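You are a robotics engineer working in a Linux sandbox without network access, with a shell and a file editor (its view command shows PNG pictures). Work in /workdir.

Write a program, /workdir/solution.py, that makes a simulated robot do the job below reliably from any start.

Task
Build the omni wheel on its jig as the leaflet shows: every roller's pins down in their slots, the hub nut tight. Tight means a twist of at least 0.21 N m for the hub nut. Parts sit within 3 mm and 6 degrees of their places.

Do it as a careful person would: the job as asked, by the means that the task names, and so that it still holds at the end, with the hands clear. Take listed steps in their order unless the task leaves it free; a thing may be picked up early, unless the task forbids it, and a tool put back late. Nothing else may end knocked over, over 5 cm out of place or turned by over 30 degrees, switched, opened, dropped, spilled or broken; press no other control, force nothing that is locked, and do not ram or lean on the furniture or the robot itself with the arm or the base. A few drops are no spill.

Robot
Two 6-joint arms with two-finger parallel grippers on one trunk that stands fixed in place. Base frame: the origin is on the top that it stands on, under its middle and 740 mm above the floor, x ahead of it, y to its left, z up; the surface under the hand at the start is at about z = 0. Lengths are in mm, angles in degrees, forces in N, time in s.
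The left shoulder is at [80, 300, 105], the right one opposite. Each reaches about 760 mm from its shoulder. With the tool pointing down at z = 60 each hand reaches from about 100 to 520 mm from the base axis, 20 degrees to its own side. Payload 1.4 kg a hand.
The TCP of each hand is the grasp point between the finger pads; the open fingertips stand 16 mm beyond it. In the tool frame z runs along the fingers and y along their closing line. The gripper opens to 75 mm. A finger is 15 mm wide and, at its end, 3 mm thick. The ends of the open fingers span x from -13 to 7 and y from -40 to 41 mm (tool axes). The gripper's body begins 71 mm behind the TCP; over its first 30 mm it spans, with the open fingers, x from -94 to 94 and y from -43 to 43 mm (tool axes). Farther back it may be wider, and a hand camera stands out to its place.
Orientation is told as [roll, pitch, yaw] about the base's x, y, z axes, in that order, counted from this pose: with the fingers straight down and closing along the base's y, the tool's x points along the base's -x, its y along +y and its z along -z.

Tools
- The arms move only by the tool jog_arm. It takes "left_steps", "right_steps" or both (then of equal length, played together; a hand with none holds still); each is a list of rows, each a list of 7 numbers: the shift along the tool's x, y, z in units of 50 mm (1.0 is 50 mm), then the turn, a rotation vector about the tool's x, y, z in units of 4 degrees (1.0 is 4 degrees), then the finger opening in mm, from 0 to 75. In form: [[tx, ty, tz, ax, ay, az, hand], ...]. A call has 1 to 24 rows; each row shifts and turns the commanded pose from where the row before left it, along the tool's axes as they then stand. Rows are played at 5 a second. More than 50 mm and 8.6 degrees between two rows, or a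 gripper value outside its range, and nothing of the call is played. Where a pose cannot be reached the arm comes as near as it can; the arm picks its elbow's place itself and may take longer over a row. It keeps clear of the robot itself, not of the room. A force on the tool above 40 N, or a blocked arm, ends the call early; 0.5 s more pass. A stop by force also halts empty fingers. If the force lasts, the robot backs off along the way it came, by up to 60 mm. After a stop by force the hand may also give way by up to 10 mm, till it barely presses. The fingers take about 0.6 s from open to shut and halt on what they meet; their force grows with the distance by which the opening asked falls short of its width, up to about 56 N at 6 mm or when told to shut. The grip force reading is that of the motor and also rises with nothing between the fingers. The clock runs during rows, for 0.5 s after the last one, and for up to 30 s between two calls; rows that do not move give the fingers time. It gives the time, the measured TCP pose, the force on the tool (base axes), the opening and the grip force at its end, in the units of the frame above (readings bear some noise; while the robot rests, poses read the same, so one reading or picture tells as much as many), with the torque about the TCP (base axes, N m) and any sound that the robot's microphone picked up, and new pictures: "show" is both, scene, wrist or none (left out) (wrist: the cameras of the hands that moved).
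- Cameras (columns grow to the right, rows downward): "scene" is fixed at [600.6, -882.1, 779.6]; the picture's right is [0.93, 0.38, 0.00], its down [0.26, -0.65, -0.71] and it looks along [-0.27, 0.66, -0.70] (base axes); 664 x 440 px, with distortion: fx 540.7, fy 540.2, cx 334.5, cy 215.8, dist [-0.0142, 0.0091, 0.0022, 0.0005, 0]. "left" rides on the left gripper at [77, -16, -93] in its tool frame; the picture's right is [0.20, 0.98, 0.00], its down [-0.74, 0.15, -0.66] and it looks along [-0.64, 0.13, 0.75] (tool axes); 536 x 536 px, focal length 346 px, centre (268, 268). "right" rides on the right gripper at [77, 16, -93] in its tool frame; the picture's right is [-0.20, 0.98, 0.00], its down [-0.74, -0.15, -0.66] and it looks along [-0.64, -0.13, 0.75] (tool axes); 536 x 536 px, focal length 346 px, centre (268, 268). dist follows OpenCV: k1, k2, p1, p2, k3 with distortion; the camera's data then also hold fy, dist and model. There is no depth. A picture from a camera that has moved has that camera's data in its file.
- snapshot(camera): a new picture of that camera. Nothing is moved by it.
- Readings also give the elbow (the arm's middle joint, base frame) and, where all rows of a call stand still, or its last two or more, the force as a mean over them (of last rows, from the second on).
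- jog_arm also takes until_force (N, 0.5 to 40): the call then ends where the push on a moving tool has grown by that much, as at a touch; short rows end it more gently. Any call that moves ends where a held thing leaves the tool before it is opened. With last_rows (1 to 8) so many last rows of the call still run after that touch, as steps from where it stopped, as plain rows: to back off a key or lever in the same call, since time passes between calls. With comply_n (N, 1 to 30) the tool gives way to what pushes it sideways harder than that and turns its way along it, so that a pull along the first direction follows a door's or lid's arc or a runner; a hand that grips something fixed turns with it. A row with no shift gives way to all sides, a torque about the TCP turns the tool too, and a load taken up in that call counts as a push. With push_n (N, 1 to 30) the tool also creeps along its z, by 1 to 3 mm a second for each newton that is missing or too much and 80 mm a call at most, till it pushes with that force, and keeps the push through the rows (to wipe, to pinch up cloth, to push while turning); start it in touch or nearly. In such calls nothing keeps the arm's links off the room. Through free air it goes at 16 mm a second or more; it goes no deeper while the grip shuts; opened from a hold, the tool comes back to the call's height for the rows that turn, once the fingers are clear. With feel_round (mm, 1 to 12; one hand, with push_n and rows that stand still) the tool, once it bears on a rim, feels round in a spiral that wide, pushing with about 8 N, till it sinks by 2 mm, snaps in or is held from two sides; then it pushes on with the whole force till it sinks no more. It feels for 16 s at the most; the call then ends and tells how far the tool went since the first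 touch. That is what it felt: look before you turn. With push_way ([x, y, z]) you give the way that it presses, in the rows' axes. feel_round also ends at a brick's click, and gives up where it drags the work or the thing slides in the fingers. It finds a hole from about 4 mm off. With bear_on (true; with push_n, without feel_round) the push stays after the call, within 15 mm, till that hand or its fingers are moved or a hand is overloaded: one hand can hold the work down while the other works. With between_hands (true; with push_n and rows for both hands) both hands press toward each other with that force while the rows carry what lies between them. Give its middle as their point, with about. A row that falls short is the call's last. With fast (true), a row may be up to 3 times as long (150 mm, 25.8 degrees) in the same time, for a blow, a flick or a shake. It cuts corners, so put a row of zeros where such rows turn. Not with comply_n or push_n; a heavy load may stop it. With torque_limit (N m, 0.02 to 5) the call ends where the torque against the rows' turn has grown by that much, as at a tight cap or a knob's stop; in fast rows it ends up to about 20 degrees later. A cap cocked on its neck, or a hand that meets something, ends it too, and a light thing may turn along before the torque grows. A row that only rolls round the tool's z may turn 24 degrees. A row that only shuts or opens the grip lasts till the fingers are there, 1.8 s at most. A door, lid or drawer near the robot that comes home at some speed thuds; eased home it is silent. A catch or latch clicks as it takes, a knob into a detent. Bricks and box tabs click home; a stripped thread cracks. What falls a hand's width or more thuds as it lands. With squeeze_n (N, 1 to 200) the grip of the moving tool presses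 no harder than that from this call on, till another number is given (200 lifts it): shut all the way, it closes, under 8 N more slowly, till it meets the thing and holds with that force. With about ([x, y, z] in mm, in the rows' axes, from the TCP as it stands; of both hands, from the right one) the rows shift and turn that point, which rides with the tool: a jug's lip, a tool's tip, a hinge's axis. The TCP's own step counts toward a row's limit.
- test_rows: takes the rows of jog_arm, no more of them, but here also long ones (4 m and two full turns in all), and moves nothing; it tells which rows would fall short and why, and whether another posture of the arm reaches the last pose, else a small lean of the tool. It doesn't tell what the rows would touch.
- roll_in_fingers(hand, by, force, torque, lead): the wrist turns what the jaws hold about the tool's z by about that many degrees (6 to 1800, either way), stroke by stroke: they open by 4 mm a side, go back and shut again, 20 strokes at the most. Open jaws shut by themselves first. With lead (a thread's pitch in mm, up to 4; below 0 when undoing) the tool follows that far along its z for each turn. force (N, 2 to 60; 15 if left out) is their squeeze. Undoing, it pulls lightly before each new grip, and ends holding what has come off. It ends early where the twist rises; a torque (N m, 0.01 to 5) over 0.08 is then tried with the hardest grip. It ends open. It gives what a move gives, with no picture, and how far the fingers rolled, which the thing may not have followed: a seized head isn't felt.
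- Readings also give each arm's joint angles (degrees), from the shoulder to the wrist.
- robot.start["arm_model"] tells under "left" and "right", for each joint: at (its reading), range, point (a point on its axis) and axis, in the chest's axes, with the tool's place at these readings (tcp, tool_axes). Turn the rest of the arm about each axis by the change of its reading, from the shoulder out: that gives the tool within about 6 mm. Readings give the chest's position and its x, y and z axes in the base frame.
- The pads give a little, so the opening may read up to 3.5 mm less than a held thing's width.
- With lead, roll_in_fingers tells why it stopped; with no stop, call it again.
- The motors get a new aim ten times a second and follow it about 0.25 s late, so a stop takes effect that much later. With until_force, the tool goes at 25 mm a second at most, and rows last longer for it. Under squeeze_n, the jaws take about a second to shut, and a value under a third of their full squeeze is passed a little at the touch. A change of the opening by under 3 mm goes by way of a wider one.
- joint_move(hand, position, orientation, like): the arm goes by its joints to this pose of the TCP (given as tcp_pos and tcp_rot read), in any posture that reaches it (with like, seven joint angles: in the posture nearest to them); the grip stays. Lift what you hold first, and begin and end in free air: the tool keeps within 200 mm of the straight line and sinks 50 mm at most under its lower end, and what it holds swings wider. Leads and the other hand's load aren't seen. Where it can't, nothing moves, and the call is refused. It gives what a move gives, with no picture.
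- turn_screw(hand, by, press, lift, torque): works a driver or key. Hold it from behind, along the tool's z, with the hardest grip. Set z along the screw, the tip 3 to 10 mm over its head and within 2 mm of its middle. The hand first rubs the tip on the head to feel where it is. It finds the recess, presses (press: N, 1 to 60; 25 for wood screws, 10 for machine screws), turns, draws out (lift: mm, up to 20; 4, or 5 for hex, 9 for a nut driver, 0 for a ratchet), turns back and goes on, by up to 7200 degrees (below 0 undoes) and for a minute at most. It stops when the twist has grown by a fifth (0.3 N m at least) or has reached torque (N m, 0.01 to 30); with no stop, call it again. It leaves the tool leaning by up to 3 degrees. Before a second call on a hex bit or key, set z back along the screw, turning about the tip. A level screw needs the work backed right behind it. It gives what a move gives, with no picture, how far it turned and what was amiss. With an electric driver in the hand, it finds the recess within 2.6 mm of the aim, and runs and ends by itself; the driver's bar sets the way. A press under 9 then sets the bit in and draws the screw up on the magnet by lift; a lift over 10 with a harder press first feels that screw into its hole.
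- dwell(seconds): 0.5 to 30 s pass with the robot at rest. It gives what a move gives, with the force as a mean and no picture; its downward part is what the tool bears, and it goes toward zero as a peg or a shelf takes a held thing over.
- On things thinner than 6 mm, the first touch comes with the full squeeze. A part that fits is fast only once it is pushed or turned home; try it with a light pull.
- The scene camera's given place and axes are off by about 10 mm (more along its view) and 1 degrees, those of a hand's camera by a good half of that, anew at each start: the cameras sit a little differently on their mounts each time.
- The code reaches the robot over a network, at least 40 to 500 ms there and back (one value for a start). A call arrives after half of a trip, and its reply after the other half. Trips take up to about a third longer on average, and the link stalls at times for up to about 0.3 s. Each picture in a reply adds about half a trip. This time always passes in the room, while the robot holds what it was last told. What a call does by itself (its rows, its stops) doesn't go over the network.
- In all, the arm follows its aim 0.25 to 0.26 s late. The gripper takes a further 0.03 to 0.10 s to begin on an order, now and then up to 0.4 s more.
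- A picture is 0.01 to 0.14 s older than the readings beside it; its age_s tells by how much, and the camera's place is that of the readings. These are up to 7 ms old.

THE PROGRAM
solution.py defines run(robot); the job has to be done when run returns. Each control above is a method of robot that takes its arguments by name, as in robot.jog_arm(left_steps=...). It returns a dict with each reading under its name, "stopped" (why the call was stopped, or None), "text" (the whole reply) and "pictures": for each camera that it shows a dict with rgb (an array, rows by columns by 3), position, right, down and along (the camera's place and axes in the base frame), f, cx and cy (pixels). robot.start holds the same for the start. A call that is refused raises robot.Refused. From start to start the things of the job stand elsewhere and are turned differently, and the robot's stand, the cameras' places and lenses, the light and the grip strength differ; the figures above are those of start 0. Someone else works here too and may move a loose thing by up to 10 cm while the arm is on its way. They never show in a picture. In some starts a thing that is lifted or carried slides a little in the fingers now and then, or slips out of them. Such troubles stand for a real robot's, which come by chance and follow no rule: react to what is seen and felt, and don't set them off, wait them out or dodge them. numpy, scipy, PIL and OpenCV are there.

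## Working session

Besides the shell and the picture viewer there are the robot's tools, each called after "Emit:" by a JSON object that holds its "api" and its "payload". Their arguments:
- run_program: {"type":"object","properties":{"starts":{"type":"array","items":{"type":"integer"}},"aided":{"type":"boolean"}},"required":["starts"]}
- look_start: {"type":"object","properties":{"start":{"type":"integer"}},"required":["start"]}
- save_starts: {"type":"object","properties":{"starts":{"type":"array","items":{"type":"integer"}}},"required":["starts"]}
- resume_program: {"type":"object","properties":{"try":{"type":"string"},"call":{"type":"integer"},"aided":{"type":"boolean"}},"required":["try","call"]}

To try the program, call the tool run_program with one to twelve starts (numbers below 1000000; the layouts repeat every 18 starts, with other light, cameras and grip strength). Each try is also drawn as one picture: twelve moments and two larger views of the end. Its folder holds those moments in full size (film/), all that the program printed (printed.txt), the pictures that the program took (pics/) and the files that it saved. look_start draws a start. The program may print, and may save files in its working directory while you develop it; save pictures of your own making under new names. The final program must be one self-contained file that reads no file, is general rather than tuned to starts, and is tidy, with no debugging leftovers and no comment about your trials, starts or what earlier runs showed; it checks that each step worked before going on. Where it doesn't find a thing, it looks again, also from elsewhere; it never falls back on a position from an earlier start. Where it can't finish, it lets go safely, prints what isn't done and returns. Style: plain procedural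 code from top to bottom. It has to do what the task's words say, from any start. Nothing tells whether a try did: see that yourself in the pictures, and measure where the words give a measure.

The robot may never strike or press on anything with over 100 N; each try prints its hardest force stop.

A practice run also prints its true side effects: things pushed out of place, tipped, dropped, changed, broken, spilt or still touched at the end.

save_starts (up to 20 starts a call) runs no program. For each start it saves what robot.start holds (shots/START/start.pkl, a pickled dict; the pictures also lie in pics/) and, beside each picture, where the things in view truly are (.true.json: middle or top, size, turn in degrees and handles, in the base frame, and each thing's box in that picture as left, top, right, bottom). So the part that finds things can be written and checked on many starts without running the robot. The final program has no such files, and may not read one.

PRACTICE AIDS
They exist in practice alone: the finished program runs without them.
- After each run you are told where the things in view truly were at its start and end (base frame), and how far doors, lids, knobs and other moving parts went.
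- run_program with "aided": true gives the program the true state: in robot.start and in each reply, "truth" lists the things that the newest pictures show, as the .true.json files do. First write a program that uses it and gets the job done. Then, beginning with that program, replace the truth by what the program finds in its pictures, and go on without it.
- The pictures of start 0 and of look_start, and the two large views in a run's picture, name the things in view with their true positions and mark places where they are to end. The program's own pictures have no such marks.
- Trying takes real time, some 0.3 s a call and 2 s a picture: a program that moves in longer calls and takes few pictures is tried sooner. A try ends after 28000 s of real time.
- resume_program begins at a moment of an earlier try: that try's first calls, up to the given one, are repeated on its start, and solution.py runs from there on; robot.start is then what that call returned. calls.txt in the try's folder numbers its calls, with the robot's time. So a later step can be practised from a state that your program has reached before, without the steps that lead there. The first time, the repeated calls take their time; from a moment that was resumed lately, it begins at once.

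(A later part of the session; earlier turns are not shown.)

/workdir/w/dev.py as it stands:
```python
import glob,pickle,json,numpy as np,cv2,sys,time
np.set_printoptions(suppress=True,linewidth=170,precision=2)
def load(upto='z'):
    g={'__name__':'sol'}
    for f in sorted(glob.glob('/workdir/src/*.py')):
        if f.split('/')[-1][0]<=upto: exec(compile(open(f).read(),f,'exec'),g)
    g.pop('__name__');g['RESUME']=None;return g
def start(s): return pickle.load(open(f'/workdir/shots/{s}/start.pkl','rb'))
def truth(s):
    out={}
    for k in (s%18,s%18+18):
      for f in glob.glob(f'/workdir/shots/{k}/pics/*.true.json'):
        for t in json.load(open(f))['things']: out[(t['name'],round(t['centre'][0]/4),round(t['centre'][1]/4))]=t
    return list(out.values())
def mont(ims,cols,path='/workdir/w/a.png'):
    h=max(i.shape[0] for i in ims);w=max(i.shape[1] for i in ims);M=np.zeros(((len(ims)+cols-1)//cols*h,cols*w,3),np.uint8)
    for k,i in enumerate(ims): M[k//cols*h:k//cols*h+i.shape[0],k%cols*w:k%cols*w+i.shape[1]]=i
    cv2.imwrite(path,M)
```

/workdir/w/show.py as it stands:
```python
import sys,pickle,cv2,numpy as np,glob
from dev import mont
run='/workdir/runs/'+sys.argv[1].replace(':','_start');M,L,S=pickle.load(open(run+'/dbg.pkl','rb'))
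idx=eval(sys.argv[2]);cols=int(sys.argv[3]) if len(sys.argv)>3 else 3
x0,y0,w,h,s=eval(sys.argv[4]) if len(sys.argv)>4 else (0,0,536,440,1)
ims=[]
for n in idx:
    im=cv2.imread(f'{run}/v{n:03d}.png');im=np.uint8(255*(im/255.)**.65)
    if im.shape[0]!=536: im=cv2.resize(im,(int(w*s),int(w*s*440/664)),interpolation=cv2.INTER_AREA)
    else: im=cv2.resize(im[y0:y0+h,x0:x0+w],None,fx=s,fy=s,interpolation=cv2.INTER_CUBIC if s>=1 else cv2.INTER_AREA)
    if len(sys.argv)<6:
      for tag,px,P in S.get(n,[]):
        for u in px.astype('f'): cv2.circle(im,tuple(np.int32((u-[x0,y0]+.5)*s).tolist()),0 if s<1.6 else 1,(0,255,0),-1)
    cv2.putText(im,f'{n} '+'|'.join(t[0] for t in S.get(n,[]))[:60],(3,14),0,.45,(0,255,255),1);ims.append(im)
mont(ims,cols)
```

Emit:
{"api": "run_program", "payload": {"starts": [93,101,102,103,104,105,106,107,108,109,110,111]}}

```text
start 93: the program ran to its end; ended at 1149 s after 645 calls; force stops 0; side effects: none; picture: runs/035_start93/film.png
truly, at the start (base frame, mm): middle spoke plate middle [674.0, 277.0, 16.0], turned -129.0 degrees; cover plate middle [299.0, -38.0, 10.0], turned 24.0 degrees; roller middle [421.0, 325.0, 16.0], turned -145.0 degrees; roller middle [384.0, 298.0, 16.0], turned -145.0 degrees; roller middle [346.0, 272.0, 16.0], turned -145.0 degrees; roller middle [309.0, 245.0, 16.0], turned -145.0 degrees; roller middle [271.0, 219.0, 16.0], turned -145.0 degrees; roller middle [227.0, 163.0, 16.0], turned -133.0 degrees; roller middle [196.0, 129.0, 16.0], turned -133.0 degrees; roller middle [165.0, 96.0, 16.0], turned -133.0 degrees; roller middle [133.0, 62.0, 16.0], turned -133.0 degrees; roller middle [102.0, 28.0, 16.0], turned -133.0 degrees; hub nut middle [77.0, -89.0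, 8.0], turned -26.0 degrees; roller holder middle [346.0, 272.0, 9.0], turned -145.0 degrees; wheel hub middle [383.0, 114.0, 72.0], turned -135.0 degrees; roller holder middle [165.0, 96.0, 9.0], turned -133.0 degrees
truly, at the end (base frame, mm): middle spoke plate middle [382.0, 113.0, 70.0], turned 5.0 degrees; cover plate middle [383.0, 113.0, 88.0], turned 6.0 degrees; roller middle [424.0, 89.0, 75.0], turned -31.0 degrees; roller middle [431.0, 118.0, 51.0], turned -175.0 degrees; roller middle [418.0, 145.0, 75.0], turned -138.0 degrees; roller middle [393.0, 161.0, 51.0], turned -103.0 degrees; roller middle [362.0, 158.0, 75.0], turned -67.0 degrees; roller middle [345.0, 81.0, 51.0], turned -139.0 degrees; roller middle [401.0, 68.0, 51.0], turned -67.0 degrees; roller middle [340.0, 138.0, 51.0], turned 149.0 degrees; roller middle [333.0, 108.0, 75.0], turned -175.0 degrees; roller middle [371.0, 65.0, 75.0], turned -102.0 degrees; hub nut middle [382.0, 113.0, 105.0], turned 1.0 degrees; roller holder middle [347.0, 272.0, 9.0], turned -145.0 degrees; roller holder middle [165.0, 97.0, 9.0], turned -133.0 degrees; wheel hub middle [383.0, 114.0, 72.0], turned -139.0 degrees
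The wheel is built; the nut took a twist of 0.48 N m.

start 101: the program ran to its end; ended at 1086 s after 568 calls; force stops 0; side effects: none; picture: runs/035_start101/film.png
truly, at the start (base frame, mm): middle spoke plate middle [317.0, 79.0, 16.0], turned -59.0 degrees; cover plate middle [549.0, -252.0, 10.0], turned -8.0 degrees; roller middle [88.0, 39.0, 16.0], turned -44.0 degrees; roller middle [121.0, 7.0, 16.0], turned -44.0 degrees; roller middle [154.0, -25.0, 16.0], turned -44.0 degrees; roller middle [187.0, -57.0, 16.0], turned -44.0 degrees; roller middle [220.0, -89.0, 16.0], turned -44.0 degrees; roller middle [364.0, -275.0, 16.0], turned -44.0 degrees; roller middle [397.0, -306.0, 16.0], turned -44.0 degrees; roller middle [430.0, -338.0, 16.0], turned -44.0 degrees; roller middle [464.0, -370.0, 16.0], turned -44.0 degrees; roller middle [497.0, -401.0, 16.0], turned -44.0 degrees; hub nut middle [500.0, -62.0, 8.0], turned -52.0 degrees; roller holder middle [430.0, -338.0, 9.0], turned -44.0 degrees; wheel hub middle [381.0, -112.0, 72.0], turned -45.0 degrees; roller holder middle [154.0, -25.0, 9.0], turned -44.0 degrees
truly, at the end (base frame, mm): middle spoke plate middle [382.0, -114.0, 70.0], turned -120.0 degrees; cover plate middle [383.0, -113.0, 88.0], turned 24.0 degrees; roller middle [407.0, -72.0, 75.0], turned 60.0 degrees; roller middle [430.0, -124.0, 75.0], turned -12.0 degrees; roller middle [334.0, -103.0, 51.0], turned -11.0 degrees; roller middle [350.0, -77.0, 75.0], turned -48.0 degrees; roller middle [415.0, -150.0, 51.0], turned -47.0 degrees; roller middle [426.0, -93.0, 51.0], turned 25.0 degrees; roller middle [376.0, -65.0, 51.0], turned -83.0 degrees; roller middle [358.0, -156.0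, 51.0], turned -119.0 degrees; roller middle [386.0, -162.0, 75.0], turned -84.0 degrees; roller middle [337.0, -133.0, 75.0], turned 24.0 degrees; hub nut middle [382.0, -113.0, 105.0], turned -31.0 degrees; roller holder middle [154.0, -26.0, 9.0], turned -44.0 degrees; wheel hub middle [381.0, -112.0, 72.0], turned -47.0 degrees; roller holder middle [431.0, -339.0, 9.0], turned -44.0 degrees
The wheel is built; the nut took a twist of 0.53 N m.

start 102: the program ran to its end; ended at 1109 s after 588 calls; force stops 0; side effects: none; picture: runs/035_start102/film.png
truly, at the start (base frame, mm): middle spoke plate middle [302.0, 20.0, 16.0], turned -59.0 degrees; cover plate middle [642.0, -339.0, 10.0], turned 173.0 degrees; roller middle [170.0, -79.0, 16.0], turned -82.0 degrees; roller middle [176.0, -124.0, 16.0], turned -82.0 degrees; roller middle [183.0, -170.0, 16.0], turned -82.0 degrees; roller middle [189.0, -215.0, 16.0], turned -82.0 degrees; roller middle [195.0, -261.0, 16.0], turned -82.0 degrees; roller middle [362.0, -276.0, 16.0], turned -54.0 degrees; roller middle [389.0, -314.0, 16.0], turned -54.0 degrees; roller middle [416.0, -351.0, 16.0], turned -54.0 degrees; roller middle [443.0, -388.0, 16.0], turned -54.0 degrees; roller middle [470.0, -426.0, 16.0], turned -54.0 degrees; hub nut middle [519.0, -172.0, 8.0], turned -35.0 degrees; roller holder middle [416.0, -351.0, 9.0], turned -54.0 degrees; wheel hub middle [416.0, -147.0, 72.0], turned -45.0 degrees; roller holder middle [183.0, -170.0, 9.0], turned -82.0 degrees
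truly, at the end (base frame, mm): middle spoke plate middle [418.0, -149.0, 70.0], turned -122.0 degrees; cover plate middle [417.0, -150.0, 88.0], turned -122.0 degrees; roller middle [421.0, -197.0, 75.0], turned -86.0 degrees; roller middle [465.0, -160.0, 75.0], turned 166.0 degrees; roller middle [443.0, -107.0, 75.0], turned -122.0 degrees; roller middle [373.0, -167.0, 75.0], turned -158.0 degrees; roller middle [449.0, -186.0, 51.0], turned -49.0 degrees; roller middle [392.0, -190.0, 51.0], turned -121.0 degrees; roller middle [386.0, -111.0, 75.0], turned -50.0 degrees; hub nut middle [417.0, -149.0, 105.0], turned -133.0 degrees; roller holder middle [418.0, -353.0, 9.0], turned -55.0 degrees; roller holder middle [183.0, -171.0, 9.0], turned -82.0 degrees; wheel hub middle [416.0, -147.0, 72.0], turned -49.0 degrees
The wheel is built; the nut took a twist of 0.45 N m.

start 103: the program ran to its end; ended at 970 s after 546 calls; force stops 0; side effects: none; picture: runs/035_start103/film.png
truly, at the start (base frame, mm): middle spoke plate middle [370.0, 41.0, 16.0], turned -19.0 degrees; cover plate middle [616.0, -197.0, 10.0], turned -47.0 degrees; roller middle [166.0, 28.0, 16.0], turned -50.0 degrees; roller middle [195.0, -7.0, 16.0], turned -50.0 degrees; roller middle [225.0, -42.0, 16.0], turned -50.0 degrees; roller middle [254.0, -77.0, 16.0], turned -50.0 degrees; roller middle [284.0, -113.0, 16.0], turned -50.0 degrees; roller middle [507.0, -280.0, 16.0], turned -46.0 degrees; roller middle [538.0, -313.0, 16.0], turned -46.0 degrees; roller middle [570.0, -346.0, 16.0], turned -46.0 degrees; roller middle [602.0, -380.0, 16.0], turned -46.0 degrees; roller middle [634.0, -413.0, 16.0], turned -46.0 degrees; hub nut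 middle [461.0, -373.0, 8.0], turned 43.0 degrees; wheel hub middle [416.0, -147.0, 72.0], turned -45.0 degrees; roller holder middle [570.0, -346.0, 9.0], turned -46.0 degrees; roller holder middle [225.0, -42.0, 9.0], turned -50.0 degrees
truly, at the end (base frame, mm): middle spoke plate middle [417.0, -149.0, 70.0], turned -47.0 degrees; cover plate middle [418.0, -150.0, 88.0], turned -47.0 degrees; roller middle [373.0, -169.0, 75.0], turned 24.0 degrees; roller middle [411.0, -100.0, 51.0], turned -82.0 degrees; roller middle [394.0, -191.0, 51.0], turned -119.0 degrees; roller middle [369.0, -139.0, 51.0], turned -10.0 degrees; roller middle [462.0, -128.0, 51.0], turned 26.0 degrees; roller middle [422.0, -198.0, 75.0], turned -84.0 degrees; roller middle [384.0, -113.0, 75.0], turned -48.0 degrees; roller middle [465.0, -159.0, 75.0], turned -11.0 degrees; roller middle [442.0, -107.0, 75.0], turned -120.0 degrees; hub nut middle [417.0, -149.0, 105.0], turned 45.0 degrees; wheel hub middle [416.0, -148.0, 72.0], turned -46.0 degrees; roller holder middle [569.0, -346.0, 9.0], turned -46.0 degrees
The wheel is built; the nut took a twist of 0.45 N m.

start 104: the program ran to its end; ended at 946 s after 519 calls; force stops 0; side effects: none; picture: runs/035_start104/film.png
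truly, at the start (base frame, mm): middle spoke plate middle [257.0, -5.0, 16.0], turned -32.0 degrees; cover plate middle [566.0, -294.0, 10.0], turned -54.0 degrees; roller middle [82.0, -70.0, 16.0], turned -38.0 degrees; roller middle [118.0, -99.0, 16.0], turned -38.0 degrees; roller middle [154.0, -127.0, 16.0], turned -38.0 degrees; roller middle [190.0, -155.0, 16.0], turned -38.0 degrees; roller middle [226.0, -184.0, 16.0], turned -38.0 degrees; roller middle [386.0, -321.0, 16.0], turned -40.0 degrees; roller middle [421.0, -351.0, 16.0], turned -40.0 degrees; roller middle [457.0, -380.0, 16.0], turned -40.0 degrees; roller middle [492.0, -410.0, 16.0], turned -40.0 degrees; roller middle [527.0, -439.0, 16.0], turned -40.0 degrees; hub nut middle [212.0, -404.0, 8.0], turned 154.0 degrees; roller holder middle [456.0, -380.0, 9.0], turned -40.0 degrees; wheel hub middle [345.0, -218.0, 72.0], turned -45.0 degrees; roller holder middle [154.0, -127.0, 9.0], turned -38.0 degrees
truly, at the end (base frame, mm): middle spoke plate middle [346.0, -219.0, 70.0], turned -48.0 degrees; cover plate middle [347.0, -220.0, 88.0], turned -49.0 degrees; roller middle [391.0, -199.0, 51.0], turned -156.0 degrees; roller middle [341.0, -171.0, 51.0], turned -84.0 degrees; roller middle [322.0, -261.0, 51.0], turned -120.0 degrees; roller middle [299.0, -209.0, 51.0], turned -12.0 degrees; roller middle [394.0, -230.0, 75.0], turned -12.0 degrees; roller middle [351.0, -268.0, 75.0], turned -84.0 degrees; roller middle [301.0, -239.0, 75.0], turned -156.0 degrees; roller middle [314.0, -183.0, 75.0], turned -48.0 degrees; roller middle [371.0, -177.0, 75.0], turned 60.0 degrees; hub nut middle [346.0, -219.0, 105.0], turned -61.0 degrees; roller holder middle [155.0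, -128.0, 9.0], turned -38.0 degrees; wheel hub middle [345.0, -218.0, 72.0], turned -48.0 degrees
The wheel is built; the nut took a twist of 0.46 N m.

start 105: the program ran to its end; ended at 1167 s after 570 calls; force stops 0; side effects: none; picture: runs/035_start105/film.png
truly, at the start (base frame, mm): middle spoke plate middle [232.0, 141.0, 16.0], turned 35.0 degrees; cover plate middle [481.0, 142.0, 10.0], turned 95.0 degrees; roller middle [199.0, -67.0, 16.0], turned -22.0 degrees; roller middle [241.0, -84.0, 16.0], turned -22.0 degrees; roller middle [284.0, -101.0, 16.0], turned -22.0 degrees; roller middle [327.0, -119.0, 16.0], turned -22.0 degrees; roller middle [369.0, -136.0, 16.0], turned -22.0 degrees; roller middle [467.0, -136.0, 16.0], turned 11.0 degrees; roller middle [512.0, -127.0, 16.0], turned 11.0 degrees; roller middle [557.0, -119.0, 16.0], turned 11.0 degrees; roller middle [603.0, -110.0, 16.0], turned 11.0 degrees; roller middle [648.0, -101.0, 16.0], turned 11.0 degrees; hub nut middle [742.0, 240.0, 8.0], turned -52.0 degrees; leaflet middle [400.0, 355.0, 133.0], turned -3.0 degrees; wheel hub middle [399.0, 40.0, 72.0], turned 0.0 degrees; roller holder middle [284.0, -101.0, 9.0], turned -22.0 degrees
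truly, at the end (base frame, mm): middle spoke plate middle [400.0, 40.0, 70.0], turned 69.0 degrees; cover plate middle [401.0, 42.0, 88.0], turned 69.0 degrees; roller middle [388.0, 87.0, 75.0], turned 105.0 degrees; roller middle [418.0, 86.0, 51.0], turned 69.0 degrees; roller middle [362.0, 71.0, 51.0], turned -39.0 degrees; roller middle [412.0, -7.0, 51.0], turned -75.0 degrees; roller middle [359.0, 14.0, 51.0], turned 33.0 degrees; roller middle [438.0, 9.0, 75.0], turned -39.0 degrees; roller middle [382.0, -5.0, 75.0], turned 69.0 degrees; roller middle [351.0, 43.0, 75.0], turned 177.0 degrees; roller middle [442.0, 66.0, 75.0], turned 33.0 degrees; hub nut middle [400.0, 40.0, 105.0], turned -123.0 degrees; leaflet middle [400.0, 355.0, 133.0], turned -3.0 degrees; wheel hub middle [398.0, 40.0, 72.0], turned -3.0 degrees; roller holder middle [285.0, -102.0, 9.0], turned -22.0 degrees; roller holder middle [558.0, -118.0, 9.0], turned 11.0 degrees
The wheel is built; the nut took a twist of 0.59 N m.

start 106: the program ran to its end; ended at 983 s after 545 calls; force stops 0; side effects: none; picture: runs/035_start106/film.png
truly, at the start (base frame, mm): middle spoke plate middle [341.0, -1.0, 16.0], turned -60.0 degrees; cover plate middle [565.0, -299.0, 10.0], turned -46.0 degrees; roller middle [116.0, -162.0, 16.0], turned -12.0 degrees; roller middle [161.0, -171.0, 16.0], turned -12.0 degrees; roller middle [206.0, -180.0, 16.0], turned -12.0 degrees; roller middle [251.0, -190.0, 16.0], turned -12.0 degrees; roller middle [296.0, -199.0, 16.0], turned -12.0 degrees; roller middle [353.0, -298.0, 16.0], turned -61.0 degrees; roller middle [375.0, -338.0, 16.0], turned -61.0 degrees; roller middle [397.0, -378.0, 16.0], turned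 -61.0 degrees; roller middle [420.0, -418.0, 16.0], turned -61.0 degrees; roller middle [442.0, -458.0, 16.0], turned -61.0 degrees; hub nut middle [777.0, -272.0, 8.0], turned -158.0 degrees; roller holder middle [397.0, -378.0, 9.0], turned -61.0 degrees; wheel hub middle [416.0, -147.0, 72.0], turned -45.0 degrees; roller holder middle [206.0, -180.0, 9.0], turned -12.0 degrees
truly, at the end (base frame, mm): middle spoke plate middle [417.0, -149.0, 70.0], turned -119.0 degrees; cover plate middle [418.0, -149.0, 88.0], turned -47.0 degrees; roller middle [373.0, -169.0, 75.0], turned -156.0 degrees; roller middle [465.0, -159.0, 75.0], turned -11.0 degrees; roller middle [384.0, -113.0, 75.0], turned -48.0 degrees; roller middle [422.0, -197.0, 75.0], turned -84.0 degrees; roller middle [441.0, -106.0, 75.0], turned -119.0 degrees; roller middle [394.0, -191.0, 51.0], turned -120.0 degrees; roller middle [450.0, -185.0, 51.0], turned -47.0 degrees; hub nut middle [417.0, -149.0, 105.0], turned -173.0 degrees; roller holder middle [398.0, -380.0, 9.0], turned -61.0 degrees; roller holder middle [207.0, -180.0, 9.0], turned -12.0 degrees; leaflet middle [662.0, 54.0, 133.0], turned -44.0 degrees; wheel hub middle [416.0, -147.0, 72.0], turned -47.0 degrees
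The wheel is built; the nut took a twist of 0.53 N m.

start 107: the program ran to its end; ended at 869 s after 472 calls; force stops 0; side effects: none; picture: runs/035_start107/film.png
truly, at the start (base frame, mm): middle spoke plate middle [528.0, 313.0, 16.0], turned 59.0 degrees; cover plate middle [259.0, -18.0, 10.0], turned 148.0 degrees; roller middle [493.0, 457.0, 16.0], turned -165.0 degrees; roller middle [448.0, 445.0, 16.0], turned -165.0 degrees; roller middle [404.0, 433.0, 16.0], turned -165.0 degrees; roller middle [359.0, 421.0, 16.0], turned -165.0 degrees; roller middle [315.0, 409.0, 16.0], turned -165.0 degrees; roller middle [230.0, 205.0, 16.0], turned -153.0 degrees; roller middle [189.0, 184.0, 16.0], turned -153.0 degrees; roller middle [148.0, 163.0, 16.0], turned -153.0 degrees; roller middle [107.0, 142.0, 16.0], turned -153.0 degrees; roller middle [66.0, 121.0, 16.0], turned -153.0 degrees; hub nut middle [179.0, -171.0, 8.0], turned -97.0 degrees; wheel hub middle [383.0, 185.0, 72.0], turned -135.0 degrees; roller holder middle [404.0, 433.0, 9.0], turned -165.0 degrees; roller holder middle [148.0, 163.0, 9.0], turned -153.0 degrees
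truly, at the end (base frame, mm): middle spoke plate middle [382.0, 184.0, 70.0], turned 6.0 degrees; cover plate middle [382.0, 185.0, 88.0], turned 78.0 degrees; roller middle [430.0, 189.0, 51.0], turned 6.0 degrees; roller middle [402.0, 139.0, 51.0], turned 114.0 degrees; roller middle [339.0, 208.0, 51.0], turned 151.0 degrees; roller middle [345.0, 151.0, 51.0], turned 42.0 degrees; roller middle [418.0, 217.0, 75.0], turned 42.0 degrees; roller middle [424.0, 160.0, 75.0], turned -30.0 degrees; roller middle [333.0, 178.0, 75.0], turned -174.0 degrees; roller middle [362.0, 228.0, 75.0], turned -66.0 degrees; roller middle [372.0, 136.0, 75.0], turned -102.0 degrees; hub nut middle [382.0, 184.0, 105.0], turned 150.0 degrees; roller holder middle [404.0, 433.0, 9.0], turned -165.0 degrees; leaflet middle [557.0, -73.0, 133.0], turned -138.0 degrees; roller holder middle [148.0, 163.0, 9.0], turned -153.0 degrees; wheel hub middle [383.0, 185.0, 72.0], turned -138.0 degrees
The wheel is built; the nut took a twist of 0.48 N m.

start 108: the program ran to its end; ended at 1132 s after 547 calls; force stops 0; side effects: none; picture: runs/035_start108/film.png
truly, at the start (base frame, mm): middle spoke plate middle [311.0, -1.0, 16.0], turned 127.0 degrees; cover plate middle [575.0, -194.0, 10.0], turned -48.0 degrees; roller middle [183.0, -127.0, 16.0], turned -47.0 degrees; roller middle [215.0, -161.0, 16.0], turned -47.0 degrees; roller middle [246.0, -195.0, 16.0], turned -47.0 degrees; roller middle [277.0, -229.0, 16.0], turned -47.0 degrees; roller middle [308.0, -262.0, 16.0], turned -47.0 degrees; roller middle [463.0, -328.0, 16.0], turned -32.0 degrees; roller middle [502.0, -352.0, 16.0], turned -32.0 degrees; roller middle [541.0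, -376.0, 16.0], turned -32.0 degrees; roller middle [580.0, -400.0, 16.0], turned -32.0 degrees; roller middle [619.0, -425.0, 16.0], turned -32.0 degrees; hub nut middle [614.0, -293.0, 8.0], turned 165.0 degrees; wheel hub middle [416.0, -147.0, 72.0], turned -45.0 degrees; roller holder middle [541.0, -376.0, 9.0], turned -32.0 degrees; roller holder middle [246.0, -195.0, 9.0], turned -47.0 degrees
truly, at the end (base frame, mm): middle spoke plate middle [417.0, -149.0, 70.0], turned 94.0 degrees; cover plate middle [418.0, -150.0, 88.0], turned -50.0 degrees; roller middle [413.0, -100.0, 51.0], turned -85.0 degrees; roller middle [449.0, -186.0, 51.0], turned -49.0 degrees; roller middle [421.0, -197.0, 75.0], turned -86.0 degrees; roller middle [386.0, -112.0, 75.0], turned -50.0 degrees; roller middle [392.0, -190.0, 51.0], turned -121.0 degrees; roller middle [372.0, -167.0, 75.0], turned -158.0 degrees; roller middle [465.0, -160.0, 75.0], turned -14.0 degrees; roller middle [443.0, -107.0, 75.0], turned 59.0 degrees; hub nut middle [417.0, -148.0, 105.0], turned 147.0 degrees; roller holder middle [246.0, -195.0, 9.0], turned -47.0 degrees; leaflet middle [582.0, 113.0, 133.0], turned -42.0 degrees
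The wheel is built; the nut took a twist of 0.57 N m.

start 109: the program ran to its end; ended at 1007 s after 529 calls; force stops 0; side effects: none; picture: runs/035_start109/film.png
truly, at the start (base frame, mm): middle spoke plate middle [366.0, 158.0, 16.0], turned 132.0 degrees; cover plate middle [449.0, -333.0, 10.0], turned -2.0 degrees; roller middle [160.0, 67.0, 16.0], turned -93.0 degrees; roller middle [158.0, 21.0, 16.0], turned -93.0 degrees; roller middle [156.0, -25.0, 16.0], turned -93.0 degrees; roller middle [154.0, -71.0, 16.0], turned -93.0 degrees; roller middle [152.0, -117.0, 16.0], turned -93.0 degrees; roller middle [290.0, -370.0, 16.0], turned -86.0 degrees; roller middle [293.0, -416.0, 16.0], turned -86.0 degrees; roller middle [296.0, -462.0, 16.0], turned -86.0 degrees; roller middle [298.0, -507.0, 16.0], turned -86.0 degrees; hub nut middle [414.0, -501.0, 8.0], turned -162.0 degrees; wheel hub middle [340.0, -199.0, 72.0], turned -90.0 degrees; roller holder middle [293.0, -416.0, 9.0], turned -86.0 degrees; leaflet middle [621.0, -227.0, 133.0], turned -90.0 degrees; roller holder middle [156.0, -25.0, 9.0], turned -93.0 degrees
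truly, at the end (base frame, mm): middle spoke plate middle [340.0, -200.0, 70.0], turned -20.0 degrees; cover plate middle [341.0, -201.0, 88.0], turned -20.0 degrees; roller middle [387.0, -187.0, 75.0], turned 16.0 degrees; roller middle [367.0, -241.0, 75.0], turned -57.0 degrees; roller middle [294.0, -183.0, 75.0], turned 160.0 degrees; roller middle [342.0, -151.0, 75.0], turned -92.0 degrees; roller middle [309.0, -238.0, 75.0], turned -129.0 degrees; roller middle [386.0, -217.0, 51.0], turned -20.0 degrees; roller middle [293.0, -213.0, 51.0], turned 16.0 degrees; roller middle [370.0, -162.0, 51.0], turned -128.0 degrees; hub nut middle [340.0, -200.0, 105.0], turned 153.0 degrees
The wheel is built; the nut took a twist of 0.49 N m.

start 110: the program ran to its end; ended at 1091 s after 530 calls; force stops 0; side effects: none; picture: runs/035_start110/film.png
truly, at the start (base frame, mm): middle spoke plate middle [606.0, 301.0, 16.0], turned -8.0 degrees; cover plate middle [315.0, 1.0, 10.0], turned -1.0 degrees; roller middle [555.0, 461.0, 16.0], turned -156.0 degrees; roller middle [513.0, 442.0, 16.0], turned -156.0 degrees; roller middle [471.0, 423.0, 16.0], turned -156.0 degrees; roller middle [429.0, 404.0, 16.0], turned -156.0 degrees; roller middle [387.0, 385.0, 16.0], turned -156.0 degrees; roller middle [266.0, 144.0, 16.0], turned -165.0 degrees; roller middle [221.0, 133.0, 16.0], turned -165.0 degrees; roller middle [177.0, 121.0, 16.0], turned -165.0 degrees; roller middle [132.0, 109.0, 16.0], turned -165.0 degrees; roller middle [88.0, 97.0, 16.0], turned -165.0 degrees; hub nut middle [345.0, -170.0, 8.0], turned 57.0 degrees; wheel hub middle [383.0, 185.0, 72.0], turned -135.0 degrees; roller holder middle [471.0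, 423.0, 9.0], turned -156.0 degrees; roller holder middle [177.0, 121.0, 9.0], turned -165.0 degrees
truly, at the end (base frame, mm): middle spoke plate middle [382.0, 184.0, 70.0], turned 9.0 degrees; cover plate middle [383.0, 183.0, 88.0], turned -63.0 degrees; roller middle [416.0, 218.0, 75.0], turned 45.0 degrees; roller middle [390.0, 232.0, 51.0], turned 80.0 degrees; roller middle [360.0, 227.0, 75.0], turned -63.0 degrees; roller middle [334.0, 176.0, 75.0], turned -171.0 degrees; roller middle [374.0, 136.0, 75.0], turned -99.0 degrees; roller middle [425.0, 162.0, 75.0], turned -27.0 degrees; roller middle [430.0, 191.0, 51.0], turned 9.0 degrees; roller middle [403.0, 140.0, 51.0], turned -64.0 degrees; roller middle [339.0, 206.0, 51.0], turned 152.0 degrees; roller middle [347.0, 150.0, 51.0], turned -136.0 degrees; hub nut middle [382.0, 184.0, 105.0], turned 56.0 degrees; roller holder middle [177.0, 120.0, 9.0], turned -165.0 degrees; leaflet middle [582.0, -36.0, 133.0], turned -133.0 degrees; roller holder middle [470.0, 422.0, 9.0], turned -156.0 degrees
The wheel is built; the nut took a twist of 0.47 N m.

start 111: the program ran to its end; ended at 1770 s after 846 calls; force stops 0; side effects: none; picture: runs/035_start111/film.png
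truly, at the start (base frame, mm): middle spoke plate middle [674.0, 277.0, 16.0], turned -129.0 degrees; cover plate middle [299.0, -38.0, 10.0], turned 24.0 degrees; roller middle [421.0, 325.0, 16.0], turned -145.0 degrees; roller middle [384.0, 298.0, 16.0], turned -145.0 degrees; roller middle [346.0, 272.0, 16.0], turned -145.0 degrees; roller middle [309.0, 245.0, 16.0], turned -145.0 degrees; roller middle [271.0, 219.0, 16.0], turned -145.0 degrees; roller middle [227.0, 163.0, 16.0], turned -133.0 degrees; roller middle [196.0, 129.0, 16.0], turned -133.0 degrees; roller middle [165.0, 96.0, 16.0], turned -133.0 degrees; roller middle [133.0, 62.0, 16.0], turned -133.0 degrees; roller middle [102.0, 28.0, 16.0], turned -133.0 degrees; hub nut middle [77.0, -89.0, 8.0], turned -26.0 degrees; roller holder middle [346.0, 272.0, 9.0], turned -145.0 degrees; wheel hub middle [383.0, 114.0, 72.0], turned -135.0 degrees; roller holder middle [165.0, 96.0, 9.0], turned -133.0 degrees
truly, at the end (base frame, mm): middle spoke plate middle [381.0, 113.0, 70.0], turned -136.0 degrees; cover plate middle [382.0, 114.0, 88.0], turned 80.0 degrees; roller middle [333.0, 106.0, 75.0], turned -172.0 degrees; roller middle [425.0, 91.0, 75.0], turned -28.0 degrees; roller middle [347.0, 79.0, 51.0], turned -136.0 degrees; roller middle [338.0, 136.0, 51.0], turned 153.0 degrees; roller middle [403.0, 69.0, 51.0], turned -64.0 degrees; roller middle [373.0, 65.0, 75.0], turned -100.0 degrees; roller middle [359.0, 157.0, 75.0], turned -64.0 degrees; roller middle [417.0, 147.0, 75.0], turned -136.0 degrees; hub nut middle [53.0, -194.0, 8.0], turned -8.0 degrees; roller holder middle [164.0, 96.0, 9.0], turned -133.0 degrees; wheel hub middle [383.0, 114.0, 72.0], turned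 -135.0 degrees; leaflet middle [636.0, -58.0, 133.0], turned -140.0 degrees
Not finished: the nut does not go onto the shaft. Still to mount: 0 rollers and no plate; the nut is not tight.
```

```bash
cd /workdir/w; python3 st1.py 035 | cut -c1-900; grep -n "CHECKPOINT nut" ../runs/035_start111/log.txt | head -3; awk '/CHECKPOINT nut/{f=1} f' ../runs/035_start111/log.txt | cut -c1-220 | head -150
```

```text
93 looks [6, 5, 7, 9, 9, 9, 9, 4, 7, 9, 9, 6, 6] p75:RELAY p85:out of reach p85:PUT ASIDE p85:out of reach p152moved9
101 looks [6, 4, 8, 5, 4, 8, 5, 6, 6, 6, 34, 7, 4] p117:not where p128slid[ 2.3 -0.7 -5.4] p130slid[-3.4  1.   7. ] p142slid[ 1.9 -0.8 -4.7] p144slid[-2.2  0.8  4.8]
102 looks [6, 5, 5, 6, 9, 8, 6, 5, 4, 5, 24, 7, 6] p37:not where p150:RELAY
103 looks [5, 8, 8, 7, 5, 8, 5, 6, 6, 9, 8, 6, 7] p139:RELAY
104 looks [7, 11, 5, 6, 4, 12, 5, 8, 8, 4, 4, 7, 5] p94slid[ 1.9  0.3 -2.4] p136:STRAY
105 looks [5, 5, 5, 9, 5, 11, 5, 8, 6, 7, 8, 8, 19] p33moved9 p156:pulled
106 looks [5, 6, 4, 8, 5, 7, 9, 6, 8, 9, 6, 8, 9] p65:STRAY p69:left the p69:not held p114slid[ 2.2  0.6 -2.5] p158:pulled
107 looks [4, 5, 8, 7, 5, 7, 6, 5, 5, 4, 4, 6, 4]
108 looks [4, 5, 5, 4, 4, 8, 4, 6, 7, 4, 5, 7, 8] p58:STRAY p63:PUT ASIDE p70:STRAY p75:PUT ASIDE p144:RELAY
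109 looks [8, 6, 4, 6, 6, 7, 8, 5, 6, 5, 4, 7, 9] p69:RELAY p130moved8
110 looks [5, 5, 6, 6, 9, 8, 5, 8, 6, 4, 6, 7, 9] p67:STRAY p70:RELAY p107slid[ 2.1 -0.5 -2.3] p139:STRAY
111 looks [4, 4, 4, 6, 9, 8, 4, 6, 9, 5, 7, 9, 0] p66:RELAY p86moved10 p137:STRAY p156:left the p156:PUT ASIDE p188:out of reach p219:out of reach p250:out of reach p282:out of reach p293:out of reach p305:out of reach p305:out of reach p338:TROUBLE
290: 653.2 c365 p152 CHECKPOINT nut cpu 74
311: 703.2 c390 p160 CHECKPOINT nut cpu 76
317: 714.1 c395 p162 CHECKPOINT nut cpu 77
 653.2 c365 p152 CHECKPOINT nut cpu 74
 653.2 c365 p152 park left [-70.0 -28.0  90.0  68.0   0.0 -80.0] True
 657.9 c366 p152 travel right [ 67.0 -27.0 127.0  73.0  -2.0  90.0] 1
 661.6 c368 p153 collar 1.29 0 -24.00
 661.6 c368 p153 PLAN nut 3.81 [ 75.3 -86.7   3.5] 0
 661.6 c368 p153 park right [ 50.0 -18.0 110.0  78.0   0.0  80.0] True
 664.3 c369 p153 park right [ 30.0 -28.0  90.0  68.0   0.0   0.0] True
 668.1 c370 p153 travel left [-93.0  33.0  76.0  72.0  -0.0  51.0] 1
 674.5 c373 p154 collar 2.21 0 -12.40
 674.5 c373 p154 take nut [  3.0  -1.0 -39.8  -0.1   0.1   0.0] at [ 74.6 -89.0   7.4] [-0.0 -0.0  1.0]
 677.0 c375 p155 collar 1.98 0 -20.60
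 677.0 c375 p155 take nut [ 1.2  0.6 -7.0  0.0  0.2  0.1] at [ 73.9 -88.6   7.0] [-0.0 -0.0  1.0]
 682.8 c378 p155 take settled [-0.8  0.2 -0.8  0.8  0.3 -0.1] [-93.1  35.3  80.9  64.5   0.4  51.1]
 686.8 c381 p156 held 29.30 [ 1.4  0.2 -0.3  0.3 -2.7  0.0]
 686.8 c381 p156 travel left [ -22.0   19.0   80.0   81.0    3.0 -102.0] 2
 690.6 c382 p156 SOUND heard thud
 690.6 c382 p156 STOP stopped in row 14 (left hand): the held thing left the tool; the commanded pose is now the measured one [] 0.00 [-0.8 -0.3  1.0]
 690.6 c382 p156 PUT ASIDE False
 694.3 c386 p158 travel left [-41.0  10.0  89.0  73.0  -2.0  97.0] 1
 698.3 c388 p159 travel left [-30.0  13.0  75.0  76.0   0.0   0.0] 1
 703.2 c390 p160 STRAYS nut []
 703.2 c390 p160 CHECKPOINT nut cpu 76
 703.2 c390 p160 park left [-70.0 -28.0  90.0  68.0   0.0 -80.0] True
 707.7 c391 p160 travel right [ 61.0 -17.0 120.0  69.0  -2.0  94.0] 1
 711.6 c393 p161 collar 1.03 0 31.00
 711.6 c393 p161 PLAN nut inf [  51.7 -191.9   15.9] 0
 711.6 c393 p161 park right [ 50.0 -18.0 110.0  78.0   0.0  80.0] True
 714.1 c395 p162 CHECKPOINT nut cpu 77
 714.1 c395 p162 travel left [-94.0 -36.0 135.0  33.0  -3.0 106.0] 1
 722.2 c398 p163 collar 2.00 0 30.20
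 722.2 c398 p163 PLAN nut inf [  50.2 -199.3   22.9] 0
 722.2 c398 p163 park left [-70.0 -28.0  90.0  68.0   0.0 -80.0] True
 730.2 c401 p164 CHECKPOINT nut cpu 77
 730.2 c401 p164 travel left [-95.0 -46.0 149.0  21.0  -3.0 106.0] 1
 738.1 c404 p165 collar 2.17 0 34.20
 738.1 c404 p165 PLAN nut inf [  52.5 -200.7   20.4] 0
 738.1 c404 p165 park left [-70.0 -28.0  90.0  68.0   0.0 -80.0] True
 746.1 c407 p166 CHECKPOINT nut cpu 78
 746.1 c408 p167 travel left [-19.0   8.0  91.0  73.0   2.0 -97.0] 1
 750.7 c410 p168 STRAYS nut []
 750.7 c410 p168 travel left [-30.0  13.0  75.0  76.0   0.0   0.0] 1
 755.4 c412 p169 STRAYS nut []
 755.4 c412 p169 travel left [-37.0  -7.0  90.0  74.0  -3.0  48.0] 1
 758.9 c414 p170 STRAYS nut []
 758.9 c414 p170 travel left [-22.0  -9.0  92.0  73.0   3.0 -65.0] 1
 764.2 c416 p171 STRAYS nut []
 764.2 c416 p171 park left [-70.0 -28.0  90.0  68.0   0.0 -80.0] True
 767.5 c417 p171 park right [ 10.0 -28.0  90.0  68.0   0.0  80.0] True
 770.6 c419 p172 travel left [ -22.0   50.0   34.0   80.0    2.0 -102.0] 1
 775.5 c421 p173 travel left [ -10.0   25.0   72.0   75.0    1.0 -101.0] 1
 778.1 c423 p174 travel left [ -10.0   54.0   37.0   57.0    3.0 -103.0] 1
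 781.1 c425 p175 travel left [ 40.0  -7.0 109.0  70.0   2.0 -96.0] 1
 785.7 c427 p176 park left [-70.0 -28.0  90.0  68.0   0.0 -80.0] True
 791.1 c428 p176 park left [ 40.0 -18.0 110.0  78.0   0.0  80.0] True
 796.5 c429 p176 travel right [ 75.0  16.0 128.0 -29.0  -5.0 106.0] 1
 801.0 c431 p177 park right [ 50.0 -18.0 110.0  78.0   0.0  80.0] True
 805.3 c432 p177 travel left [-7.0 22.0 75.0 83.0 -0.0 64.0] 1
 808.6 c434 p178 travel left [-11.0  36.0  62.0  58.0  -3.0 102.0] 1
 811.9 c436 p179 travel left [-48.0  19.0  79.0  82.0  -0.0  81.0] 3
 815.9 c438 p180 park left [-70.0 -28.0  90.0  68.0   0.0 -80.0] True
 823.1 c440 p180 travel right [ 27.0  20.0  79.0  73.0  -1.0 101.0] 1
 825.9 c442 p181 park right [ 20.0 -18.0 110.0  78.0   0.0  80.0] True
 829.1 c443 p181 travel left [  18.0   28.0   70.0   66.0    2.0 -101.0] 1
 834.6 c445 p182 travel left [ -5.0 -28.0 123.0  77.0   3.0 -90.0] 1
 838.3 c447 p183 travel left [  36.0   21.0   80.0   63.0    2.0 -101.0] 1
 842.4 c449 p184 park left [-70.0 -28.0  90.0  68.0   0.0 -80.0] True
 849.1 c451 p184 travel right [ 23.0 -19.0 118.0  73.0  -2.0  94.0] 1
 851.0 c453 p185 travel right [ 57.0  -5.0 108.0  70.0  -2.0  97.0] 1
 853.7 c455 p186 park right [ 50.0 -18.0 110.0  78.0   0.0  80.0] True
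 856.0 c456 p186 travel left [  35.0   45.0   54.0   49.0    3.0 -103.0] 1
 863.9 c459 p187 park left [-70.0 -28.0  90.0  68.0   0.0 -80.0] True
 872.2 c461 p187 travel right [ 23.0  13.0  86.0  80.0   0.0 -31.0] 1
 876.3 c463 p188 park right [ 20.0 -18.0 110.0  78.0   0.0   0.0] True
 879.2 c464 p188 travel left [-97.0 -32.0 133.0  56.0   7.0 -91.0] 4
 882.2 c465 p188 STOP None ['left hand out of reach, approached as far as the arm can'] 37.00 [-0.1  0.8  0.8]
 882.2 c465 p188 travel left [-92.0 -43.0 143.0  50.0  12.0 -88.0] 1
 884.5 c467 p189 travel left [   9.0   58.0   37.0   45.0    3.0 -104.0] 4
 893.5 c470 p190 travel left [  21.0   53.0   40.0   56.0    3.0 -103.0] 1
 896.1 c472 p191 travel left [-132.0  -22.0  120.0   74.0    2.0  -92.0] 4
 905.7 c475 p192 travel left [-56.0 -34.0 126.0  80.0   3.0 -85.0] 2
 910.0 c477 p193 park left [-70.0 -28.0  90.0  68.0   0.0 -80.0] True
 913.3 c478 p193 travel right [ 83.0 -29.0 124.0  77.0  -3.0  90.0] 1
 916.8 c480 p194 collar 1.40 0 33.60
 916.8 c480 p194 PLAN nut inf [  51.8 -190.7   17.2] 0
 916.8 c480 p194 park right [ 50.0 -18.0 110.0  78.0   0.0  80.0] True
 919.8 c482 p195 CHECKPOINT nut cpu 81
 919.8 c482 p195 travel left [-95.0 -35.0 134.0  34.0  -3.0  87.0] 1
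 927.5 c485 p196 collar 1.56 0 32.60
 927.5 c485 p196 PLAN nut inf [  50.5 -202.1   20.7] 0
 927.5 c485 p196 park left [-70.0 -28.0  90.0  68.0   0.0 -80.0] True
 935.1 c488 p197 CHECKPOINT nut cpu 82
 935.1 c489 p198 travel left [-19.0   8.0  91.0  73.0   2.0 -97.0] 1
 939.8 c491 p199 STRAYS nut []
 939.8 c491 p199 travel left [-30.0  14.0  74.0  76.0   0.0   0.0] 1
 944.6 c493 p200 STRAYS nut []
 944.6 c493 p200 travel left [-37.0  -7.0  89.0  74.0  -3.0  48.0] 1
 948.2 c495 p201 STRAYS nut []
 948.2 c495 p201 travel left [-22.0  -9.0  91.0  73.0   3.0 -65.0] 1
 953.5 c497 p202 STRAYS nut []
 953.5 c497 p202 park left [-70.0 -28.0  90.0  68.0   0.0 -80.0] True
 956.8 c498 p202 park right [ 10.0 -28.0  90.0  68.0   0.0  80.0] True
 960.0 c500 p203 travel left [ -22.0   50.0   34.0   80.0    2.0 -102.0] 3
 965.5 c502 p204 travel left [ -10.0   25.0   72.0   75.0    1.0 -101.0] 1
 968.1 c504 p205 travel left [ -10.0   54.0   37.0   57.0    3.0 -103.0] 1
 971.1 c506 p206 travel left [ 40.0  -7.0 109.0  70.0   2.0 -96.0] 2
 976.1 c508 p207 park left [-70.0 -28.0  90.0  68.0   0.0 -80.0] True
 981.7 c509 p207 park left [ 40.0 -18.0 110.0  78.0   0.0  80.0] True
 987.1 c510 p207 travel right [ 75.0  16.0 128.0 -29.0  -5.0 106.0] 1
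 991.6 c512 p208 park right [ 50.0 -18.0 110.0  78.0   0.0  80.0] True
 995.9 c513 p208 travel left [-7.0 22.0 75.0 83.0 -0.0 64.0] 1
 999.2 c515 p209 travel left [-11.0  36.0  62.0  58.0  -3.0 102.0] 1
1002.4 c517 p210 travel left [-48.0  19.0  79.0  82.0  -0.0  81.0] 3
1006.4 c519 p211 park left [-70.0 -28.0  90.0  68.0   0.0 -80.0] True
1013.6 c521 p211 travel right [ 27.0  20.0  79.0  73.0  -1.0 101.0] 2
1016.8 c523 p212 park right [ 20.0 -18.0 110.0  78.0   0.0  80.0] True
1020.0 c524 p212 travel left [  18.0   28.0   70.0   66.0    2.0 -101.0] 1
1025.7 c526 p213 travel left [ -5.0 -28.0 123.0  77.0   3.0 -90.0] 2
1029.5 c528 p214 travel left [  36.0   21.0   80.0   63.0    2.0 -101.0] 1
1033.6 c530 p215 park left [-70.0 -28.0  90.0  68.0   0.0 -80.0] True
1040.3 c532 p215 travel right [ 23.0 -19.0 118.0  73.0  -2.0  94.0] 1
1042.2 c534 p216 travel right [ 57.0  -5.0 108.0  70.0  -2.0  97.0] 1
1044.9 c536 p217 park right [ 50.0 -18.0 110.0  78.0   0.0  80.0] True
1047.1 c537 p217 travel left [  35.0   45.0   54.0   49.0    3.0 -103.0] 1
1055.2 c540 p218 park left [-70.0 -28.0  90.0  68.0   0.0 -80.0] True
1063.3 c542 p218 travel right [ 23.0  13.0  86.0  80.0   0.0 -31.0] 1
1067.5 c544 p219 park right [ 20.0 -18.0 110.0  78.0   0.0   0.0] True
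1070.3 c545 p219 travel left [-97.0 -32.0 133.0  56.0   7.0 -91.0] 4
1073.3 c546 p219 STOP None ['left hand out of reach, approached as far as the arm can'] 37.00 [ 0.9 -1.0  1.5]
1073.3 c546 p219 travel left [-92.0 -43.0 143.0  50.0  12.0 -88.0] 2
1075.8 c548 p220 travel left [   9.0   58.0   37.0   45.0    3.0 -104.0] 4
1084.8 c551 p221 travel left [-132.0  -22.0  120.0   74.0    2.0  -92.0] 4
1094.3 c554 p222 travel left [  21.0   53.0   40.0   56.0    3.0 -103.0] 4
1104.2 c557 p223 travel left [-56.0 -34.0 126.0  80.0   3.0 -85.0] 1
1111.3 c560 p224 park left [-70.0 -28.0  90.0  68.0   0.0 -80.0] True
1114.6 c561 p224 travel right [ 83.0 -29.0 124.0  77.0  -3.0  90.0] 1
1118.1 c563 p225 collar 1.35 0 28.60
1118.1 c563 p225 PLAN nut inf [  51.7 -190.8   17.1] 0
1118.1 c563 p225 park right [ 50.0 -18.0 110.0  78.0   0.0  80.0] True
1121.0 c565 p226 CHECKPOINT nut cpu 85
1121.0 c565 p226 travel left [-95.0 -35.0 134.0  34.0  -3.0  87.0] 1
1128.6 c568 p227 collar 1.39 0 30.20
1128.6 c568 p227 PLAN nut inf [  50.2 -202.0   20.5] 0
1128.6 c568 p227 park left [-70.0 -28.0  90.0  68.0   0.0 -80.0] True
1136.1 c571 p228 CHECKPOINT nut cpu 86
1136.1 c572 p229 travel left [-19.0   8.0  91.0  73.0   2.0 -97.0] 1
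1140.8 c574 p230 STRAYS nut []
1140.8 c574 p230 travel left [-30.0  14.0  74.0  76.0   0.0   0.0] 1
1145.5 c576 p231 STRAYS nut []
1145.5 c576 p231 travel left [-37.0  -7.0  89.0  74.0  -3.0  48.0] 1
1149.0 c578 p232 STRAYS nut []
```

```bash
cd /workdir/w; python3 show.py 035:111 "[156,157,161,163]" 2
```

```text
(no output)
```

View /workdir/w/a.png

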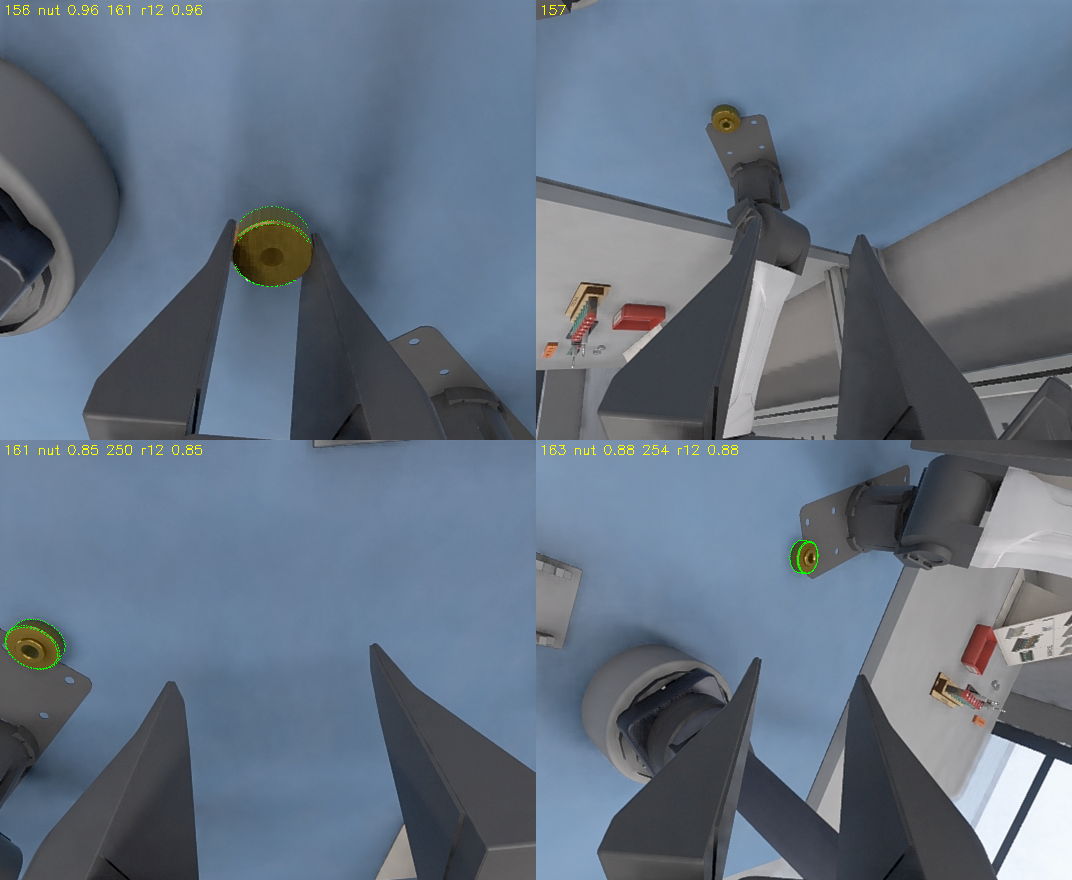

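```bash
cd /workdir/w; cat rl.py; cat show.py; python3 - <<'E'
import cv2
a=cv2.imread('../runs/035_start111/v163.png');b=cv2.imread('../runs/035_start111/v161.png');c=cv2.imread('../runs/035_start111/v157.png');d=cv2.imread('../runs/035_start111/v194.png')
r=lambda im,x,y:cv2.resize(im[y:y+180,x:x+180],None,fx=3,fy=3,interpolation=cv2.INTER_CUBIC)
import numpy as np
cv2.imwrite('a.png',np.vstack([np.hstack([r(a,240,0),r(c,120,90)]),np.hstack([r(b,0,160),cv2.resize(d,(540,540))])]))
E
```

```text
from dev import *
import os;os.chdir('/tmp')
globals().update(g:=load())
def run_data(run):
    d='/workdir/runs/'+run.replace(':','_start');M,L,S=pickle.load(open(d+'/dbg.pkl','rb'));return d,{l[0]:l for l in L},S
def view_of(d,L,n):
    _,cam,pic,A,W=L[n];e=WORLD.get('edges',{});import copy
    ARM.clear();ARM.update(copy.deepcopy(A));[(a.setdefault('shift',np.zeros(3)),a.setdefault('shunned',[])) for a in ARM.values()];WORLD.clear();WORLD.update(copy.deepcopy(W));WORLD['edges']=e
    pic=dict(pic,rgb=cv2.imread(f'{d}/v{n:03d}.png')[...,::-1].copy());g['_ST']['n']=n
    return scene_view(pic) if cam=='scene' else hand_view(pic,cam)
def nearest_slot(wheel,load,layer=0):
    c=[seat(layer,k)@turn(2,a) for k in range(5) for a in (0,180)]
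    return min(c,key=lambda s:np.abs(to_step(inverse(wheel@s)@load)[[0,1,5]]).sum())
import sys,pickle,cv2,numpy as np,glob
from dev import mont
run='/workdir/runs/'+sys.argv[1].replace(':','_start');M,L,S=pickle.load(open(run+'/dbg.pkl','rb'))
idx=eval(sys.argv[2]);cols=int(sys.argv[3]) if len(sys.argv)>3 else 3
x0,y0,w,h,s=eval(sys.argv[4]) if len(sys.argv)>4 else (0,0,536,440,1)
ims=[]
for n in idx:
    im=cv2.imread(f'{run}/v{n:03d}.png');im=np.uint8(255*(im/255.)**.65)
    if im.shape[0]!=536: im=cv2.resize(im,(int(w*s),int(w*s*440/664)),interpolation=cv2.INTER_AREA)
    else: im=cv2.resize(im[y0:y0+h,x0:x0+w],None,fx=s,fy=s,interpolation=cv2.INTER_CUBIC if s>=1 else cv2.INTER_AREA)
    if len(sys.argv)<6:
      for tag,px,P in S.get(n,[]):
        for u in px.astype('f'): cv2.circle(im,tuple(np.int32((u-[x0,y0]+.5)*s).tolist()),0 if s<1.6 else 1,(0,255,0),-1)
    cv2.putText(im,f'{n} '+'|'.join(t[0] for t in S.get(n,[]))[:60],(3,14),0,.45,(0,255,255),1);ims.append(im)
mont(ims,cols)
```

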